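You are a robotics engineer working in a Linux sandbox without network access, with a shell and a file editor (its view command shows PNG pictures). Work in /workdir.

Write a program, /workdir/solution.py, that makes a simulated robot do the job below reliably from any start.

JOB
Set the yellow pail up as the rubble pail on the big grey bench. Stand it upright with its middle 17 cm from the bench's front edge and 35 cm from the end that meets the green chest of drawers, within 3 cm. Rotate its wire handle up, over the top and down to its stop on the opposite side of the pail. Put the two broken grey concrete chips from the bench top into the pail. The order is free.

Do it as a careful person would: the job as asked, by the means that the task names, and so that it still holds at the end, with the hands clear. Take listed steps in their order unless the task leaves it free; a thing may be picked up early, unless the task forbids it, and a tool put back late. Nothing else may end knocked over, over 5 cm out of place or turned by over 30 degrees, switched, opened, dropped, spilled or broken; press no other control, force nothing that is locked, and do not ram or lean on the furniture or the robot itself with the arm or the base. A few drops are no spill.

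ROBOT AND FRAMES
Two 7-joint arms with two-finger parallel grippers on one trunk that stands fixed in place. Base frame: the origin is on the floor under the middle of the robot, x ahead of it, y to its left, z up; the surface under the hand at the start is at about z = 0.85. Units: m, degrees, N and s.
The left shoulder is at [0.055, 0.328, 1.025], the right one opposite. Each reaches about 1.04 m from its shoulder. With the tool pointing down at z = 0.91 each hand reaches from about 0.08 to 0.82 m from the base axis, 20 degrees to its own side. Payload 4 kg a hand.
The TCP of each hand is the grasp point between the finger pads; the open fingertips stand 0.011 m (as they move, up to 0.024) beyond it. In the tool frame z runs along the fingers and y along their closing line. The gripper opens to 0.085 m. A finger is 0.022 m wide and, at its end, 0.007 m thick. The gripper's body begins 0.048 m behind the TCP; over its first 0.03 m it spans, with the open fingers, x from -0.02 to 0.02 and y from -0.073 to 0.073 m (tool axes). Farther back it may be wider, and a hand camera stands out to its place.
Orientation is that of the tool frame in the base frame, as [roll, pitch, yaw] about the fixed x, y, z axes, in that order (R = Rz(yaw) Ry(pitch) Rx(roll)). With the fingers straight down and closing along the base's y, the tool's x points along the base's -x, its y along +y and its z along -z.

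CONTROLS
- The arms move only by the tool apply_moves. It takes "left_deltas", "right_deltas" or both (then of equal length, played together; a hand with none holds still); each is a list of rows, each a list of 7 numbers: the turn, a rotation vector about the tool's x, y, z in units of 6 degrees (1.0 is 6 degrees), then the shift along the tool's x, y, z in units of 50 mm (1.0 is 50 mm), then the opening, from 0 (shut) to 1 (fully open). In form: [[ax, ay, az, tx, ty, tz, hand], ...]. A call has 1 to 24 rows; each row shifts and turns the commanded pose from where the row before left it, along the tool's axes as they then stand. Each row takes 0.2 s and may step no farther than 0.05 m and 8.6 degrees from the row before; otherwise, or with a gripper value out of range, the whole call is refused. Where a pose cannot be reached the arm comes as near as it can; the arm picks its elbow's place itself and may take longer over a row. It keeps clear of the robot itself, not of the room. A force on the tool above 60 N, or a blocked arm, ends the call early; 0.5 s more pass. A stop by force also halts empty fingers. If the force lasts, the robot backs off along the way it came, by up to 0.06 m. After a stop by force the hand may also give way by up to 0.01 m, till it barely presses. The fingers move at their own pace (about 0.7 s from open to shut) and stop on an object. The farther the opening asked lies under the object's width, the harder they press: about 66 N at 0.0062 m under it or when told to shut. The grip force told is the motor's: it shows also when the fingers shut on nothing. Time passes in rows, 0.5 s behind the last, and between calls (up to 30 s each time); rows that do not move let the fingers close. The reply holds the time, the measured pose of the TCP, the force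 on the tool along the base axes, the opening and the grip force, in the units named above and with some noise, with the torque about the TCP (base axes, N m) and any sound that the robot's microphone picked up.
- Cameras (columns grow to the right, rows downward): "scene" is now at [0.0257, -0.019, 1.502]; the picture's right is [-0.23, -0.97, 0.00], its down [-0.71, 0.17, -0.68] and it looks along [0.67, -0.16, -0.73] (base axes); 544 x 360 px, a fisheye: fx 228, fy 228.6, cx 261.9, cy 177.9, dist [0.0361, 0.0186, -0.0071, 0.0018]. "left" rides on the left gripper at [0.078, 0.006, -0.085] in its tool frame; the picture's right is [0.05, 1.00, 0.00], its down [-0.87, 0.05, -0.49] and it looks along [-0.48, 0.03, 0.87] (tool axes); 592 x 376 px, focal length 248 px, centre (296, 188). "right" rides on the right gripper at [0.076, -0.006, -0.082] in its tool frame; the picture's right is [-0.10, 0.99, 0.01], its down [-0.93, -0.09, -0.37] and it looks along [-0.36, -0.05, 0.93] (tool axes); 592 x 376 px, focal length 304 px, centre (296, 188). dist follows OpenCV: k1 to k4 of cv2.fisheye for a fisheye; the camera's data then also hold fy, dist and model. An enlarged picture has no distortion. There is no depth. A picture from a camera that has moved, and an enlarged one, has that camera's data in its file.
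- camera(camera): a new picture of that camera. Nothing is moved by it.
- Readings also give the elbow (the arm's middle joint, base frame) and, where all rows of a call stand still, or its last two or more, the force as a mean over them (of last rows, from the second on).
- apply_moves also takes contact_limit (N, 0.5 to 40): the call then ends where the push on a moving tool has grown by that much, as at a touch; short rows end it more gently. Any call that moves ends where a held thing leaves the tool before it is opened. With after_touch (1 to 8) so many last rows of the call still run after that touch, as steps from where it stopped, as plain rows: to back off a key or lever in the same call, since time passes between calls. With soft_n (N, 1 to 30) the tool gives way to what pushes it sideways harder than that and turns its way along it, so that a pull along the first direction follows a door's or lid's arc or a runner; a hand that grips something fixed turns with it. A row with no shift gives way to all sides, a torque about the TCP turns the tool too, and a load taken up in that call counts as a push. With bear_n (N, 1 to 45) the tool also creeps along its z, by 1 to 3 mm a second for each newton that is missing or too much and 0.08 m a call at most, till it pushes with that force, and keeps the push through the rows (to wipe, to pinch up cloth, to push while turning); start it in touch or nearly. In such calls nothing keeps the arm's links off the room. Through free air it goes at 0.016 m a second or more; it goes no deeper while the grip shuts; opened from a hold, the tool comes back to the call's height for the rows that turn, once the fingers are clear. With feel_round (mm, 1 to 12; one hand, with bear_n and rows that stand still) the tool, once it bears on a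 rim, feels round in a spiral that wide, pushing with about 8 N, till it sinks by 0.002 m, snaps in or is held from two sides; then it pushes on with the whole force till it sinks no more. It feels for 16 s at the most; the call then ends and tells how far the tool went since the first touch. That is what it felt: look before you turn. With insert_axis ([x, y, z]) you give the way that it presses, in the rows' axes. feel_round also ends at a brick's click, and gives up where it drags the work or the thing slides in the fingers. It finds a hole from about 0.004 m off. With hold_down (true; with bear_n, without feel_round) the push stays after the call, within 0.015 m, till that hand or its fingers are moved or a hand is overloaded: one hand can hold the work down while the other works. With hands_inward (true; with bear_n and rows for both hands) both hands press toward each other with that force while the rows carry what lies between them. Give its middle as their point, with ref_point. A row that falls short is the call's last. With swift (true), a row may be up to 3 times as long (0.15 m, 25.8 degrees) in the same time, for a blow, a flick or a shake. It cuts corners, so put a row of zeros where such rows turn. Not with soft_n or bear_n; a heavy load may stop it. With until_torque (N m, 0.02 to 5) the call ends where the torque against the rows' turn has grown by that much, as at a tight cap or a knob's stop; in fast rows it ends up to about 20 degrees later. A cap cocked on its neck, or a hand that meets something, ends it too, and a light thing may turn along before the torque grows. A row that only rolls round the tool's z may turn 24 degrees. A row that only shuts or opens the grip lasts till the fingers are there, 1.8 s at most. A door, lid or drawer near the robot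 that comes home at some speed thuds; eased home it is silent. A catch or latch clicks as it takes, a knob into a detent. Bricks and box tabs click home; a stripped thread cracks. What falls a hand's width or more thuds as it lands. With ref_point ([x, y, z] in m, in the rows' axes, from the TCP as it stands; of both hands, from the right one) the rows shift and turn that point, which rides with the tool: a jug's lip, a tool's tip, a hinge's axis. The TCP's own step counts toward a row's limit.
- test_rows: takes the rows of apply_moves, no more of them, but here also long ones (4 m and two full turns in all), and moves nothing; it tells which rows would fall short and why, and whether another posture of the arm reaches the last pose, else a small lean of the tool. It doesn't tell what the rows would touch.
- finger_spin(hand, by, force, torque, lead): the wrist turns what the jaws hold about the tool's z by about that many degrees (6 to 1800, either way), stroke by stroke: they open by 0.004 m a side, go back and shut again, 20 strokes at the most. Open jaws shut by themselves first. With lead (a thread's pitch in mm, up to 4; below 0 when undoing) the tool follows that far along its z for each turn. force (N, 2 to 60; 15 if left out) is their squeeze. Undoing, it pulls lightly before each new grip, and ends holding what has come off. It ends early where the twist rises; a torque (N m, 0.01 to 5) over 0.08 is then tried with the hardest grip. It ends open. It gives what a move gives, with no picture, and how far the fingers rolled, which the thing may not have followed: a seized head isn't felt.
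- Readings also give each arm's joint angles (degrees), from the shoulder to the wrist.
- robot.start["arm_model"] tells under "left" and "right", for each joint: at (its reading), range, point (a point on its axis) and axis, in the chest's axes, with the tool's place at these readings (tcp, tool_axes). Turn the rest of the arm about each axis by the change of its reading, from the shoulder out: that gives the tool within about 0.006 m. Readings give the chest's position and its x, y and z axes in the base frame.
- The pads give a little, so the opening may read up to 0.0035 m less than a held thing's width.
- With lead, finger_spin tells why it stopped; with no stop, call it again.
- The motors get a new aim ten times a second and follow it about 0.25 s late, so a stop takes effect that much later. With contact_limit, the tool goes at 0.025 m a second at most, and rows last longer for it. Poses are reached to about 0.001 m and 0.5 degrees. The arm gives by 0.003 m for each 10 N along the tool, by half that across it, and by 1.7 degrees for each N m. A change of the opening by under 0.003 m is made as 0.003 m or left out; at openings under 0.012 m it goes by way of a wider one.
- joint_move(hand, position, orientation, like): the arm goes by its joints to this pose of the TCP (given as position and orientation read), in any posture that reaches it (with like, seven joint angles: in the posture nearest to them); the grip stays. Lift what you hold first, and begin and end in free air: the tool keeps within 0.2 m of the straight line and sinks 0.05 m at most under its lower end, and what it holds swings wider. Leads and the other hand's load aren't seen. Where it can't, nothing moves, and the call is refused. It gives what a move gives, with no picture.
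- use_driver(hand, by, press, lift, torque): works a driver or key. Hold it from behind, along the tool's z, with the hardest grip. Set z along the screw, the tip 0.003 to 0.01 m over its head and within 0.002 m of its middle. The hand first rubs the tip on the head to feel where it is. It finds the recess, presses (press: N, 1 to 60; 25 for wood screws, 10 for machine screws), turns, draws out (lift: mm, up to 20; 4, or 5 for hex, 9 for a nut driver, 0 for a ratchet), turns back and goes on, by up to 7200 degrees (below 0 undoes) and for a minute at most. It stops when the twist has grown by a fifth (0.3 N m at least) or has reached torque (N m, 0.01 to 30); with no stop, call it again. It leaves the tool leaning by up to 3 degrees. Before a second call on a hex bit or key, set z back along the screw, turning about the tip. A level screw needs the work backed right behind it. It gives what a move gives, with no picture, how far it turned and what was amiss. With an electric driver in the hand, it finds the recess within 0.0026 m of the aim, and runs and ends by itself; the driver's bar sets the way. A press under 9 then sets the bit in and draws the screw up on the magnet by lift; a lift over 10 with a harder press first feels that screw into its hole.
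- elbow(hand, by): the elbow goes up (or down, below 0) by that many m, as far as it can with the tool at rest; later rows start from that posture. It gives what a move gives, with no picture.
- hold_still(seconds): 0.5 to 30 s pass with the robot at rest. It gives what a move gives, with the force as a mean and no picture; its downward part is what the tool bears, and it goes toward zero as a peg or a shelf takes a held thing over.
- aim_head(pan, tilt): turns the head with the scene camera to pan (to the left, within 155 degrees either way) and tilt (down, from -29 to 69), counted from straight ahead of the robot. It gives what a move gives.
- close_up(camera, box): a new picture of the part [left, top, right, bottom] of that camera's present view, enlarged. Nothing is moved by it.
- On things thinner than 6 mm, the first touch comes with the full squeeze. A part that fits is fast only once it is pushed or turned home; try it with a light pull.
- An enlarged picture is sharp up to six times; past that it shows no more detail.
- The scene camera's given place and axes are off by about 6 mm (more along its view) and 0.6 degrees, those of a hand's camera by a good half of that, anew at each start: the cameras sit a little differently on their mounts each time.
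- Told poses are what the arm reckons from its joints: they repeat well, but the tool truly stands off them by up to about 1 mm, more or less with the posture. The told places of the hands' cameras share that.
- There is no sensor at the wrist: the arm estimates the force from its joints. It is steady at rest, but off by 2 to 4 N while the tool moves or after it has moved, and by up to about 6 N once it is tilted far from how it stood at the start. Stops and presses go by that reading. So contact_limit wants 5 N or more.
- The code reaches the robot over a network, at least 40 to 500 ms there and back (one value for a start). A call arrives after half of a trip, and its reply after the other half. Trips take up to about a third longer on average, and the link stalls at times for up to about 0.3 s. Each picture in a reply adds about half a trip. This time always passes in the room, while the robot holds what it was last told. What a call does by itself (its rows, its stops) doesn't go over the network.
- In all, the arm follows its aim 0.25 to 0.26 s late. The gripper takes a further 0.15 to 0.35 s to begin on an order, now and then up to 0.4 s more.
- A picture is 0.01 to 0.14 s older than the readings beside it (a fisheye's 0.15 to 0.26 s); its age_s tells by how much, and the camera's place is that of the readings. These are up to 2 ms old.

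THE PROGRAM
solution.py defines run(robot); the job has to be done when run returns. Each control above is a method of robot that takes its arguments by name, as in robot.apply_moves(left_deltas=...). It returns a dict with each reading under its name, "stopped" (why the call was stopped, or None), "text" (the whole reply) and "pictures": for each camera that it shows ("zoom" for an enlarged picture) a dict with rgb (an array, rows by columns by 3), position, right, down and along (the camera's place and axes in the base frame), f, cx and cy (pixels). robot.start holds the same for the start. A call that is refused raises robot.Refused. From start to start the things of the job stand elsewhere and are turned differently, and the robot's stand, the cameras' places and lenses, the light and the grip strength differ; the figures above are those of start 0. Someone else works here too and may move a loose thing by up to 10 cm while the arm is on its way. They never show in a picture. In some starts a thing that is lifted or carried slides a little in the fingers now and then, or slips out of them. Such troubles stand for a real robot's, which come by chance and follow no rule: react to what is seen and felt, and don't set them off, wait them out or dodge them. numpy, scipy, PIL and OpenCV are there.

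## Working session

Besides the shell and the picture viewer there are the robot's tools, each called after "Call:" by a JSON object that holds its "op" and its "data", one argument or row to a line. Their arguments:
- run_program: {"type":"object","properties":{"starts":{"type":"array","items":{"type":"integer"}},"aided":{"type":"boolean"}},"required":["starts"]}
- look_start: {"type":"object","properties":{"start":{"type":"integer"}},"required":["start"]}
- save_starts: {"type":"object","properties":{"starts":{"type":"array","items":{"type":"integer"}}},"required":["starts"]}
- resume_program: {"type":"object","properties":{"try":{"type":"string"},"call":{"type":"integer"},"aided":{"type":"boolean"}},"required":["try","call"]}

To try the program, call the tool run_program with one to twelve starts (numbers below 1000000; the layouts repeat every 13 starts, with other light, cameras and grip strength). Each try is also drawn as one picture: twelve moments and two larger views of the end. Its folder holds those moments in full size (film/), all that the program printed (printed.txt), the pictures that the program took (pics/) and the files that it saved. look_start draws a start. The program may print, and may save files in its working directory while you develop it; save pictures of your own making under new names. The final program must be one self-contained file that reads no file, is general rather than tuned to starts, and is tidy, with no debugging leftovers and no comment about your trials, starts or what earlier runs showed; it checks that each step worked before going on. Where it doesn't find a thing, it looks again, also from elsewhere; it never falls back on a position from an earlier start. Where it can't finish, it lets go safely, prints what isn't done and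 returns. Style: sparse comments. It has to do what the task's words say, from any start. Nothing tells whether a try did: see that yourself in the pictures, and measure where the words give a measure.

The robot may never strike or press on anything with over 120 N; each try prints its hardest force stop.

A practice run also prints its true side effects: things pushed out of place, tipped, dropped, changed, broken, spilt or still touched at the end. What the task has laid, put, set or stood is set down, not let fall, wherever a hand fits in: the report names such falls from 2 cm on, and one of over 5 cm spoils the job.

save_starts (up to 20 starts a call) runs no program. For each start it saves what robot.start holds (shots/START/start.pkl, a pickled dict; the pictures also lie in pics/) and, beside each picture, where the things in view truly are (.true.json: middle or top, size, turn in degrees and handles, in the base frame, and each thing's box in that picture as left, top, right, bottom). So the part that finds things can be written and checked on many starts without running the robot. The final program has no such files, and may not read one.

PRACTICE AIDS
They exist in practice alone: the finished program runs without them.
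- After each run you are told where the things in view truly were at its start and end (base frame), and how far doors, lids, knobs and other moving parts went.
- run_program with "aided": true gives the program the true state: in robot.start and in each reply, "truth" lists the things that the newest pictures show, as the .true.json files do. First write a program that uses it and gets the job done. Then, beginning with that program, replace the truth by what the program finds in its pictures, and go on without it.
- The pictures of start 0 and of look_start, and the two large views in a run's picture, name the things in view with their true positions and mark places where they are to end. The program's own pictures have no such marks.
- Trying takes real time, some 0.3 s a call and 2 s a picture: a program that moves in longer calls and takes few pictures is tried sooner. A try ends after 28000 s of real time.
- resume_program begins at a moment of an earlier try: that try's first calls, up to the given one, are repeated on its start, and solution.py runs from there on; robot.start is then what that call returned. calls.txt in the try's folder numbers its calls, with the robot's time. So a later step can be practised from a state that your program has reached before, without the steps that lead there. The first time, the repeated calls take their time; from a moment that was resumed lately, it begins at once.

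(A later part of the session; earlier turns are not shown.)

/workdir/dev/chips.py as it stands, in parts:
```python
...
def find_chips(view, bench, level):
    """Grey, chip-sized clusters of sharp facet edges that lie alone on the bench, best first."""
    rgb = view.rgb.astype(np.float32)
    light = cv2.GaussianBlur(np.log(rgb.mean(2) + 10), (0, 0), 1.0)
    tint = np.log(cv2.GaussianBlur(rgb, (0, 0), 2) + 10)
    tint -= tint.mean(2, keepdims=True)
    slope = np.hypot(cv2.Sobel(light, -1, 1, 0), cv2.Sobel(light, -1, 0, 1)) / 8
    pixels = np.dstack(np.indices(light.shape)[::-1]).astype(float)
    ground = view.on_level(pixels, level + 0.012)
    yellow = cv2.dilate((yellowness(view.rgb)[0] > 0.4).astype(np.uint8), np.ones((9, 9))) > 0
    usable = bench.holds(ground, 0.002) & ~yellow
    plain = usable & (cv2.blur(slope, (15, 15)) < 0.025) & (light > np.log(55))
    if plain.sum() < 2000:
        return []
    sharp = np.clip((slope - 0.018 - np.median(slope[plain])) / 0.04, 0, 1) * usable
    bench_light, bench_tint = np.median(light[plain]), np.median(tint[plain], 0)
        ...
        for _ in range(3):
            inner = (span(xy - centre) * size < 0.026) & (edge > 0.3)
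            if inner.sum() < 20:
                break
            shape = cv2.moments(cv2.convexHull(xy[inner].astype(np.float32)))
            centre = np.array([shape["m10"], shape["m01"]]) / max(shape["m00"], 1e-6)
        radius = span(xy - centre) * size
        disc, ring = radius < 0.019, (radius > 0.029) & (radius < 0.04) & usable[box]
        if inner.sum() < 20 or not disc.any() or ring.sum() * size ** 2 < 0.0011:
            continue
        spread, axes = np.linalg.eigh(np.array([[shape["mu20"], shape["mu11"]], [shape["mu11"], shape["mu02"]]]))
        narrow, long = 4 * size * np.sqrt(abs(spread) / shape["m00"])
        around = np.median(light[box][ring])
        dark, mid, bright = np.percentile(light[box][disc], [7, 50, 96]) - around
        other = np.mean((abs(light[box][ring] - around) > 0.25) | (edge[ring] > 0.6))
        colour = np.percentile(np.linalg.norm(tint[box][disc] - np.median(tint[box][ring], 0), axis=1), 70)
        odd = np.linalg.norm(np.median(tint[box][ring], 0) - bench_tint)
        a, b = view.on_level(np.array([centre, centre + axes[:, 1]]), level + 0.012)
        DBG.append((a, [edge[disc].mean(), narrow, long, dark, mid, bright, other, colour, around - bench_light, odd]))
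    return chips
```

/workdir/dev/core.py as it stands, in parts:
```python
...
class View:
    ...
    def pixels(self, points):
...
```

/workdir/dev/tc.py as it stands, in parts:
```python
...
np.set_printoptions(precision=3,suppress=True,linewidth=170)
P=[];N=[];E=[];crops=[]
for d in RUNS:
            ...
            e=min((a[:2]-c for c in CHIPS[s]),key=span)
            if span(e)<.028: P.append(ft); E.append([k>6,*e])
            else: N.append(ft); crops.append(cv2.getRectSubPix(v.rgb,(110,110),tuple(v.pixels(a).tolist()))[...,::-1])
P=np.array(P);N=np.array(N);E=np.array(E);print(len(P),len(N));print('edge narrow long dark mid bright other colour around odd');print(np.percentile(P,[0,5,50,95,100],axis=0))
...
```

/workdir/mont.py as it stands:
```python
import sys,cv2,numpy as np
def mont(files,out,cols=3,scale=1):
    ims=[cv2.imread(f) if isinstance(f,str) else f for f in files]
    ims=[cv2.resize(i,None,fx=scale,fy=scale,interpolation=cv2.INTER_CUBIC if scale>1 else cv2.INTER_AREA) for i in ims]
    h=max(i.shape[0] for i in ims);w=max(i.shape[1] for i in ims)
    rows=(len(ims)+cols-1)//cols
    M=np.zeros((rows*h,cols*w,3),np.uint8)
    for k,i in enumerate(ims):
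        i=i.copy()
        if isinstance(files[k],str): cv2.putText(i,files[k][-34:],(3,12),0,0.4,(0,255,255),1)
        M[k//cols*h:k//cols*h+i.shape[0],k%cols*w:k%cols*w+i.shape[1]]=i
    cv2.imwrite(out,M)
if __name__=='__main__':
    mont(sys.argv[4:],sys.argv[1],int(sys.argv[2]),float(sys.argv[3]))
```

View /workdir/v/a.png

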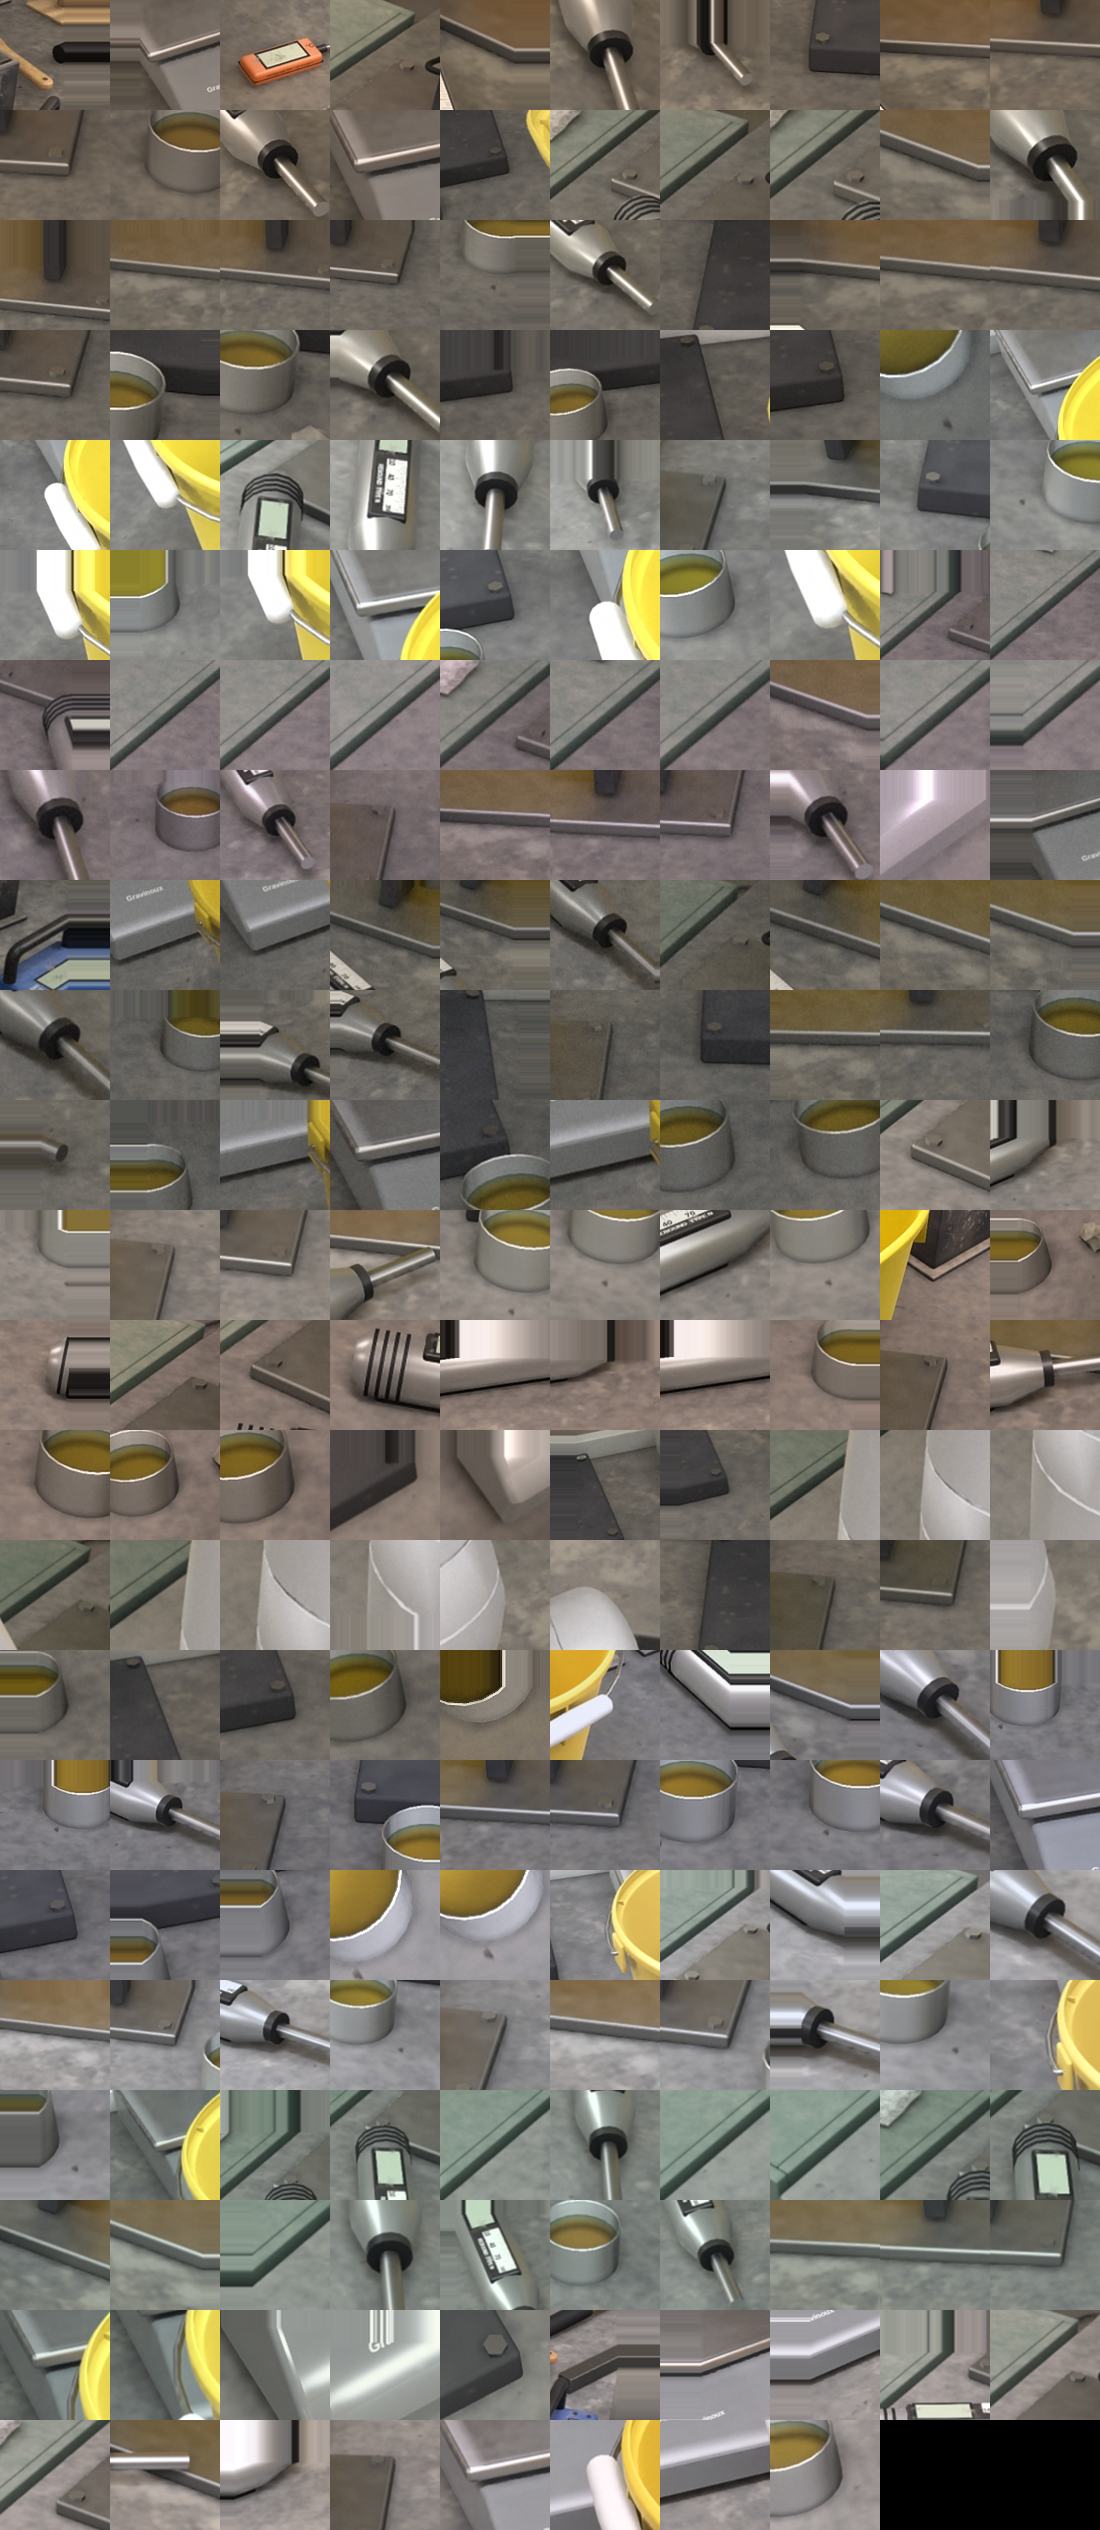

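```bash
cd /workdir && export OMP_NUM_THREADS=1 && python3 - <<'E'
s=open('dev/chips.py').read()
s=s.replace("        if inner.sum() < 20 or not disc.any() or ring.sum() * size ** 2 < 0.0011:\n","        cut = min(*centre, *(light.shape[::-1] - centre)) * size < 0.025\n        if inner.sum() < 20 or cut or ring.sum() * size ** 2 < 0.0011:\n")
s=s.replace("    slope = np.hypot(cv2.Sobel(light, -1, 1, 0), cv2.Sobel(light, -1, 0, 1)) / 8\n","    gradient = (cv2.Sobel(light, -1, 1, 0) + 1j * cv2.Sobel(light, -1, 0, 1)) / 8\n    slope = abs(gradient)\n")
s=s.replace("        DBG.append((a, [edge[disc].mean(),","        straight = abs(np.average(np.exp(2j * np.angle(gradient[box][inner])), weights=edge[inner]))\n        DBG.append((a, [edge[disc].mean(),").replace("odd]))","odd, straight]))")
open('dev/chips.py','w').write(s)
s=open('dev/tc.py').read()
a=s.index('ok=(N')
s=s[:a]+'''
mu=np.array([.36,.032,.040,-.44,-.09,.13,0,.02,0,0,.15]); sd=np.array([.12,.005,.005,.16,.08,.1,.04,.025,.12,.015,.16])
dp=(((P-mu)/sd)**2).sum(1); dn=(((N-mu)/sd)**2).sum(1)
print(np.sort(dp)[-14:].round(1)); print(np.sort(dn)[:14].round(1))
print(P[np.argsort(-dp)[:4]]);print(N[np.argsort(dn)[:4]])
from mont import mont
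mont([pc[i] for i in np.argsort(-dp)[:10]]+[crops[i] for i in np.argsort(dn)[:10]],'v/a.png',10,1)
'''
s=s.replace("crops=[]","crops=[];pc=[]").replace("E.append([k>6,*e])","E.append([k>6,*e]); pc.append(cv2.getRectSubPix(v.rgb,(110,110),tuple(v.pixels(a).tolist()))[...,::-1])")
open('dev/tc.py','w').write(s)
E
python3 dev/tc.py
```

```text
86 471
edge narrow long dark mid bright other colour around odd
[[ 0.164  0.028  0.029 -0.768 -0.266 -0.094  0.     0.006 -0.182  0.     0.006]
 [ 0.207  0.029  0.032 -0.676 -0.184 -0.028  0.     0.009 -0.123  0.001  0.066]
 [ 0.366  0.033  0.041 -0.432 -0.095  0.147  0.     0.029 -0.013  0.005  0.207]
 [ 0.459  0.036  0.046 -0.298 -0.027  0.244  0.01   0.049  0.082  0.013  0.321]
 [ 0.612  0.038  0.048 -0.215 -0.007  0.319  0.081  0.055  0.117  0.021  0.371]]
[-0.001  0.001] [0.003 0.004] [0.008 0.009] 31
[ 7.7  7.9  8.1  8.3  8.7  9.3  9.5  9.7 10.7 10.9 11.6 12.  12.  12.3]
[14.  14.7 15.5 15.7 16.8 18.2 18.2 18.3 18.5 18.8 19.3 19.4 19.5 21. ]
[[ 0.239  0.033  0.042 -0.472 -0.266 -0.094  0.008  0.012  0.007  0.004  0.317]
 [ 0.185  0.028  0.031 -0.427 -0.196 -0.036  0.011  0.027 -0.068  0.014  0.093]
 [ 0.164  0.028  0.029 -0.215 -0.057  0.149  0.001  0.024 -0.09   0.011  0.303]
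 [ 0.456  0.036  0.047 -0.512 -0.015  0.311  0.006  0.037 -0.108  0.013  0.343]]
[[ 0.204  0.027  0.05  -0.271 -0.043  0.05   0.051  0.019 -0.085  0.004  0.424]
 [ 0.074  0.032  0.047 -0.553  0.028  0.253  0.028  0.032  0.022  0.008  0.355]
 [ 0.18   0.025  0.05  -0.265 -0.032  0.059  0.064  0.019 -0.009  0.004  0.408]
 [ 0.169  0.034  0.044 -0.572 -0.123  0.05   0.098  0.023 -0.079  0.005  0.476]]
```

View /workdir/v/a.png

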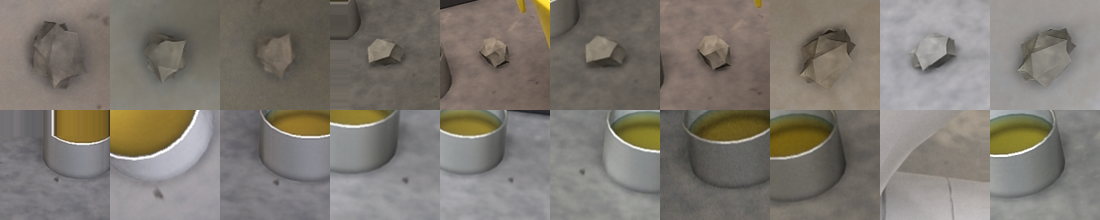

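```bash
cd /workdir && ls -la . dev runs | head -120 && cat dev/core.py
```

```text
.:
total 60
drwxr-xr-x  8 agent agent  4096 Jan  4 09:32 .
drwxr-xr-x 22 root  root   4096 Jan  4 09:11 ..
drwxr-xr-x  2 agent agent  4096 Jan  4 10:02 dev
-rw-r--r--  1 agent agent   782 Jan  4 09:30 lst.py
-rw-r--r--  1 agent agent   729 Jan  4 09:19 mont.py
drwxr-xr-x  2 agent agent  4096 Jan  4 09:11 pics
drwxr-xr-x 22 agent agent  4096 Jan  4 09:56 runs
drwxr-xr-x 34 agent agent  4096 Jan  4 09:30 shots
-rw-r--r--  1 agent agent 13121 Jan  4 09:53 solution.py
drwxr-xr-x  3 agent agent  4096 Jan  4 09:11 start0
drwxr-xr-x  2 agent agent  4096 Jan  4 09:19 v

dev:
total 80
drwxr-xr-x 2 agent agent 4096 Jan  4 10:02 .
drwxr-xr-x 8 agent agent 4096 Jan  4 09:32 ..
-rw-r--r-- 1 agent agent 4295 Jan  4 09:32 base.py
-rw-r--r-- 1 agent agent 2643 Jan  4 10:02 bench.py
-rw-r--r-- 1 agent agent 3236 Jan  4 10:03 chips.py
-rw-r--r-- 1 agent agent 9715 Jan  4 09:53 core.py
-rw-r--r-- 1 agent agent 1171 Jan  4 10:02 data.py
-rw-r--r-- 1 agent agent 1210 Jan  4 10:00 pail.py
-rw-r--r-- 1 agent agent 2183 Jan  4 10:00 shape.py
-rw-r--r-- 1 agent agent 1820 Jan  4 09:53 spy.py
-rw-r--r-- 1 agent agent 1034 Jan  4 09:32 t1.py
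-rw-r--r-- 1 agent agent 2141 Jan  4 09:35 t2.py
-rw-r--r-- 1 agent agent 1638 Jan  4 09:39 t3.py
-rw-r--r-- 1 agent agent 1685 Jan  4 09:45 t4.py
-rw-r--r-- 1 agent agent 1586 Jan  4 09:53 t5.py
-rw-r--r-- 1 agent agent  731 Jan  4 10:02 tb.py
-rw-r--r-- 1 agent agent 1555 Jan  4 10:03 tc.py

runs:
total 88
drwxr-xr-x 22 agent agent 4096 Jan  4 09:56 .
drwxr-xr-x  8 agent agent 4096 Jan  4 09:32 ..
drwxr-xr-x  3 agent agent 4096 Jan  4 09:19 002_start1
drwxr-xr-x  4 agent agent 4096 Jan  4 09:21 003_start6
drwxr-xr-x  4 agent agent 4096 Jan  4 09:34 005_start6
drwxr-xr-x  4 agent agent 4096 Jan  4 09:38 006_start6
drwxr-xr-x  4 agent agent 4096 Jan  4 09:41 007_start6
drwxr-xr-x  4 agent agent 4096 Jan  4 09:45 008_start6
drwxr-xr-x  4 agent agent 4096 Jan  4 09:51 009_start3
drwxr-xr-x  4 agent agent 4096 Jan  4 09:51 009_start6
drwxr-xr-x  4 agent agent 4096 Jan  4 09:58 010_start0
drwxr-xr-x  4 agent agent 4096 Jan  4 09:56 010_start1
drwxr-xr-x  4 agent agent 4096 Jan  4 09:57 010_start10
drwxr-xr-x  4 agent agent 4096 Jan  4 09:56 010_start11
drwxr-xr-x  4 agent agent 4096 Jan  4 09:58 010_start12
drwxr-xr-x  4 agent agent 4096 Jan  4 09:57 010_start2
drwxr-xr-x  4 agent agent 4096 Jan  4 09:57 010_start3
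drwxr-xr-x  4 agent agent 4096 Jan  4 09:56 010_start4
drwxr-xr-x  4 agent agent 4096 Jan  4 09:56 010_start5
drwxr-xr-x  4 agent agent 4096 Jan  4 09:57 010_start7
drwxr-xr-x  4 agent agent 4096 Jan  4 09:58 010_start8
drwxr-xr-x  4 agent agent 4096 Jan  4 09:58 010_start9
"""Sets the yellow pail in its place, puts the two concrete chips into it and lays its handle over."""
from dataclasses import dataclass, replace
from itertools import product

import cv2
import numpy as np
from scipy import ndimage
from scipy.optimize import least_squares
from scipy.spatial.transform import Rotation

UP = np.array([0.0, 0.0, 1.0])
JAW = 0.085
FROM_FRONT, FROM_END = 0.17, 0.35


class Trouble(Exception):
    """A step did not work out."""


# ---------------------------------------------------------------- geometry

def unit(v):
    return v / np.linalg.norm(v, axis=-1, keepdims=True)


def heading(deg):
    a = np.radians(deg)
    return np.stack([np.cos(a), np.sin(a), np.zeros_like(a)], -1)


def bearing(v):
    return np.degrees(np.arctan2(v[..., 1], v[..., 0]))


def span(v):
    return np.hypot(v[..., 0], v[..., 1])


def wrap(deg):
    return (deg + 180.0) % 360.0 - 180.0


def at_height(p, z):
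    return np.array([p[0], p[1], z])


def turn(axis, deg):
    return cv2.Rodrigues(unit(np.asarray(axis, float)) * np.radians(deg))[0]


def tool_axes(spin, toward=0.0, tilt=0.0):
    """Fingers down with the camera on the side `spin`, then tipped toward a bearing."""
    x = heading(spin)
    down = np.array([[x[0], x[1], 0], [x[1], -x[0], 0], [0, 0, -1.0]])
    return turn(heading(toward - 90), tilt) @ down


def between(a, b, step, degrees=7.0):
    rot = Rotation.from_matrix(a[1].T @ b[1]).as_rotvec()
    n = int(np.ceil(max(np.linalg.norm(b[0] - a[0]) / step, np.degrees(np.linalg.norm(rot)) / degrees, 1)))
    return [(a[0] + (b[0] - a[0]) * k / n, a[1] @ cv2.Rodrigues(rot * k / n)[0]) for k in range(1, n + 1)]


def shifted(pose, by):
    return pose[0] + by, pose[1]


class View:
    """A picture with its camera's model."""

    def __init__(self, picture, camera):
        self.camera = camera
        self.rgb = np.ascontiguousarray(picture["rgb"], np.uint8)
        self.eye = np.array(picture["position"], float)
        self.axes = np.array([picture["right"], picture["down"], picture["along"]], float)
        self.focal = np.array([picture["f"], picture.get("fy", picture["f"])], float)
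        self.middle = np.array([picture["cx"], picture["cy"]]) - 0.5
        self.fisheye = picture.get("model") == "fisheye"
        if self.fisheye:
            self.angles = np.linspace(0, 1.7, 400)
            self.radii = self.angles * np.polyval([*picture["dist"][::-1], 1], self.angles ** 2)

    def pixels(self, points):
        c = (points - self.eye) @ self.axes.T
        if self.fisheye:
            r = np.maximum(span(c), 1e-9)
            scale = np.interp(np.arctan2(r, c[..., 2]), self.angles, self.radii) / r
        else:
            scale = 1 / np.maximum(c[..., 2], 1e-4)
        return c[..., :2] * scale[..., None] * self.focal + self.middle

    def rays(self, pixels):
        xy = (pixels - self.middle) / self.focal
        z = np.ones(xy.shape[:-1])
        if self.fisheye:
            r = np.maximum(span(xy), 1e-9)
            z = r / np.tan(np.interp(r, self.radii, self.angles))
        return unit(np.concatenate([xy, z[..., None]], -1) @ self.axes)

    def on_level(self, pixels, z):
        d = self.rays(pixels)
        return self.eye + d * ((z - self.eye[2]) / np.minimum(d[..., 2:], -1e-3))

    def sample(self, image, points, outside=0):
        """The image's values at a 2-D array of points."""
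        uv = np.clip(self.pixels(points), -9, 9999).astype(np.float32)
        return cv2.remap(image, uv, None, cv2.INTER_LINEAR, borderValue=(outside,) * 3)


# ---------------------------------------------------------------- arms and head

class Arm:
    def __init__(self, robot, state, name):
        self.robot, self.state, self.name = robot, state, name
        self.side = 1 if name == "left" else -1
        model = state["arm_model"][name]
        joints = np.array(model["point"] + [model["tcp"]]) + state["chest position"]
        self.shoulder = at_height(joints[0], joints[1, 2])
        self.links = [np.linalg.norm(joints[b] - joints[a]) for a, b in ((1, 3), (3, 5), (5, 7))]
        self.rest = self.shoulder + 0.39 * heading(87 * self.side) + 0.2 * UP, tool_axes(87 * self.side, 87 * self.side, 5)
        self.opening = JAW

    @property
    def pose(self):
        axes = Rotation.from_euler("xyz", self.state[self.name + "_orientation"], degrees=True).as_matrix()
        return np.array(self.state[self.name + "_position"], float), axes

    @property
    def width(self):
        return self.state[self.name + "_width"]

    def joints(self, poses):
        """Elbow-up joint angles for the poses: swing, shoulder, elbow and the three of the wrist."""
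        upper, fore, hand = self.links
        axes = np.array([pose[1] for pose in poses])
        wrist = np.array([pose[0] for pose in poses]) - hand * axes[:, :, 2] - self.shoulder
        swing = np.arctan2(wrist[:, 1], wrist[:, 0])
        elbow = np.arccos(np.clip(((wrist ** 2).sum(1) - upper ** 2 - fore ** 2) / (2 * upper * fore), -1, 1))
        lift = np.arctan2(span(wrist), wrist[:, 2]) - np.arctan2(fore * np.sin(elbow), upper + fore * np.cos(elbow))
        m = Rotation.from_euler("ZY", np.c_[swing, lift + elbow]).inv().as_matrix() @ axes
        return np.degrees(np.c_[swing, lift, elbow, np.arctan2(m[:, 1, 2], m[:, 0, 2]),
                                np.arccos(np.clip(m[:, 2, 2], -1, 1)), np.arctan2(-m[:, 2, 1], m[:, 2, 0])])

    def pose_of(self, q):
        upper = turn(UP, q[0]) @ turn([0, 1, 0], q[1])
        fore = upper @ turn([0, 1, 0], q[2])
        hand = fore @ turn(UP, q[3]) @ turn([0, 1, 0], q[4]) @ turn(UP, q[5] + 180)
        return self.shoulder + np.c_[upper[:, 2], fore[:, 2], hand[:, 2]] @ self.links, hand

    def ease(self, poses):
        """Degrees to spare at the tightest joint over the poses."""
        swing, lift, elbow, roll, bend, spin = self.joints(poses).T
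        swing = swing * self.side
        return np.min([(150 - swing) / 2, swing + 75, lift + 35, (elbow - 18) / 1.5, 143 - elbow,
                       (130 - abs(roll)) / 2, 116 - bend, bend - 12, (168 - abs(spin)) / 2.5])

    def rows(self, poses):
        p, axes = self.pose
        rows = []
        for q, new in poses:
            rot = np.degrees(Rotation.from_matrix(axes.T @ new).as_rotvec())
            rows.append(np.r_[rot / 6, axes.T @ (q - p) / 0.05, self.opening / JAW].tolist())
            p, axes = q, new
        return {self.name + "_deltas": rows}

    def move(self, way, step=0.03, degrees=7.0, **options):
        """Goes through the poses; false if it was stopped or fell short."""
        poses = [self.pose]
        for pose in way:
            poses += between(poses[-1], pose, step, degrees)
        for k in range(1, len(poses), 24):
            part = poses[k:k + 24]
            self.state.update(self.robot.apply_moves(**self.rows(part), **options))
            if self.state["stopped"] or len(between(self.pose, part[-1], 0.012, 1.5 if k + 24 < len(poses) else 4)) > 1:
                return False
        return True

    def grip(self, *openings):
        rows = [[0.0] * 6 + [float(min(w / JAW, 1))] for w in openings + openings[-1:]]
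        self.opening = min(openings[-1], JAW)
        self.state.update(self.robot.apply_moves(**{self.name + "_deltas": rows}))
        return self.width

    def swing_to(self, pose):
        swing, lift, elbow, roll, bend, spin = self.joints([pose])[0].tolist()
        s = self.side
        self.state.update(self.robot.joint_move(
            hand=self.name, position=pose[0].tolist(), like=[-s * swing, lift, 0, elbow, s * roll, bend, s * spin],
            orientation=Rotation.from_matrix(pose[1]).as_euler("xyz", degrees=True).tolist()))

    def travel(self, pose):
        """Through free air, by even joint motion, never under the lower of the two ends."""
        a, b = self.joints([self.pose, pose])
        floor = min(self.pose[0][2], pose[0][2])
        way = [self.pose_of(q) for q in np.linspace(a, b, int(abs(b - a).max() / 12) + 2)[1:-1]]
        return self.move([(at_height(p, max(p[2], floor)), axes) for p, axes in way] + [pose], 0.035, 6.5)

    def look(self):
        return View(self.robot.camera(camera=self.name)["pictures"][self.name], self.name)

    def viewpoint(self, target, distance, spin=0.0, slant=0):
        """A pose from which the hand's camera sees the target clear of the fingers, as steeply as it can."""
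        out = bearing(target - self.shoulder)
        poses = []
        for tilt in range(slant, 60, 5):
            sight = tool_axes(out + spin, out, tilt)
            axes = sight @ turn([0, 1, 0], 18)
            poses.append((target - distance * sight[:, 2] - axes @ [0.077, 0, -0.083], axes))
        return max(poses, key=lambda pose: min(self.ease([pose]), 10))


class Head:
    def __init__(self, robot, state):
        self.robot = robot
        self.view = View(state["pictures"]["scene"], "scene")

    def look(self, target):
        d = target - self.view.eye
        self.robot.aim_head(pan=float(np.clip(bearing(d), -150, 150)),
                            tilt=float(np.clip(np.degrees(np.arctan2(-d[2], span(d))), 0, 68)))
        self.robot.hold_still(seconds=0.5)
        self.view = View(self.robot.camera(camera="scene")["pictures"]["scene"], "scene")
        return self.view

    def close_up(self, target, radius):
        middle = self.view.pixels(target)
        half = self.view.focal[0] * np.arctan2(radius, np.linalg.norm(target - self.view.eye))
        box = np.clip([middle - half, middle + half], 0, self.view.rgb.shape[1::-1]).round().astype(int)
        return View(self.robot.close_up(camera="scene", box=box.ravel().tolist())["pictures"]["zoom"], "scene")
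```

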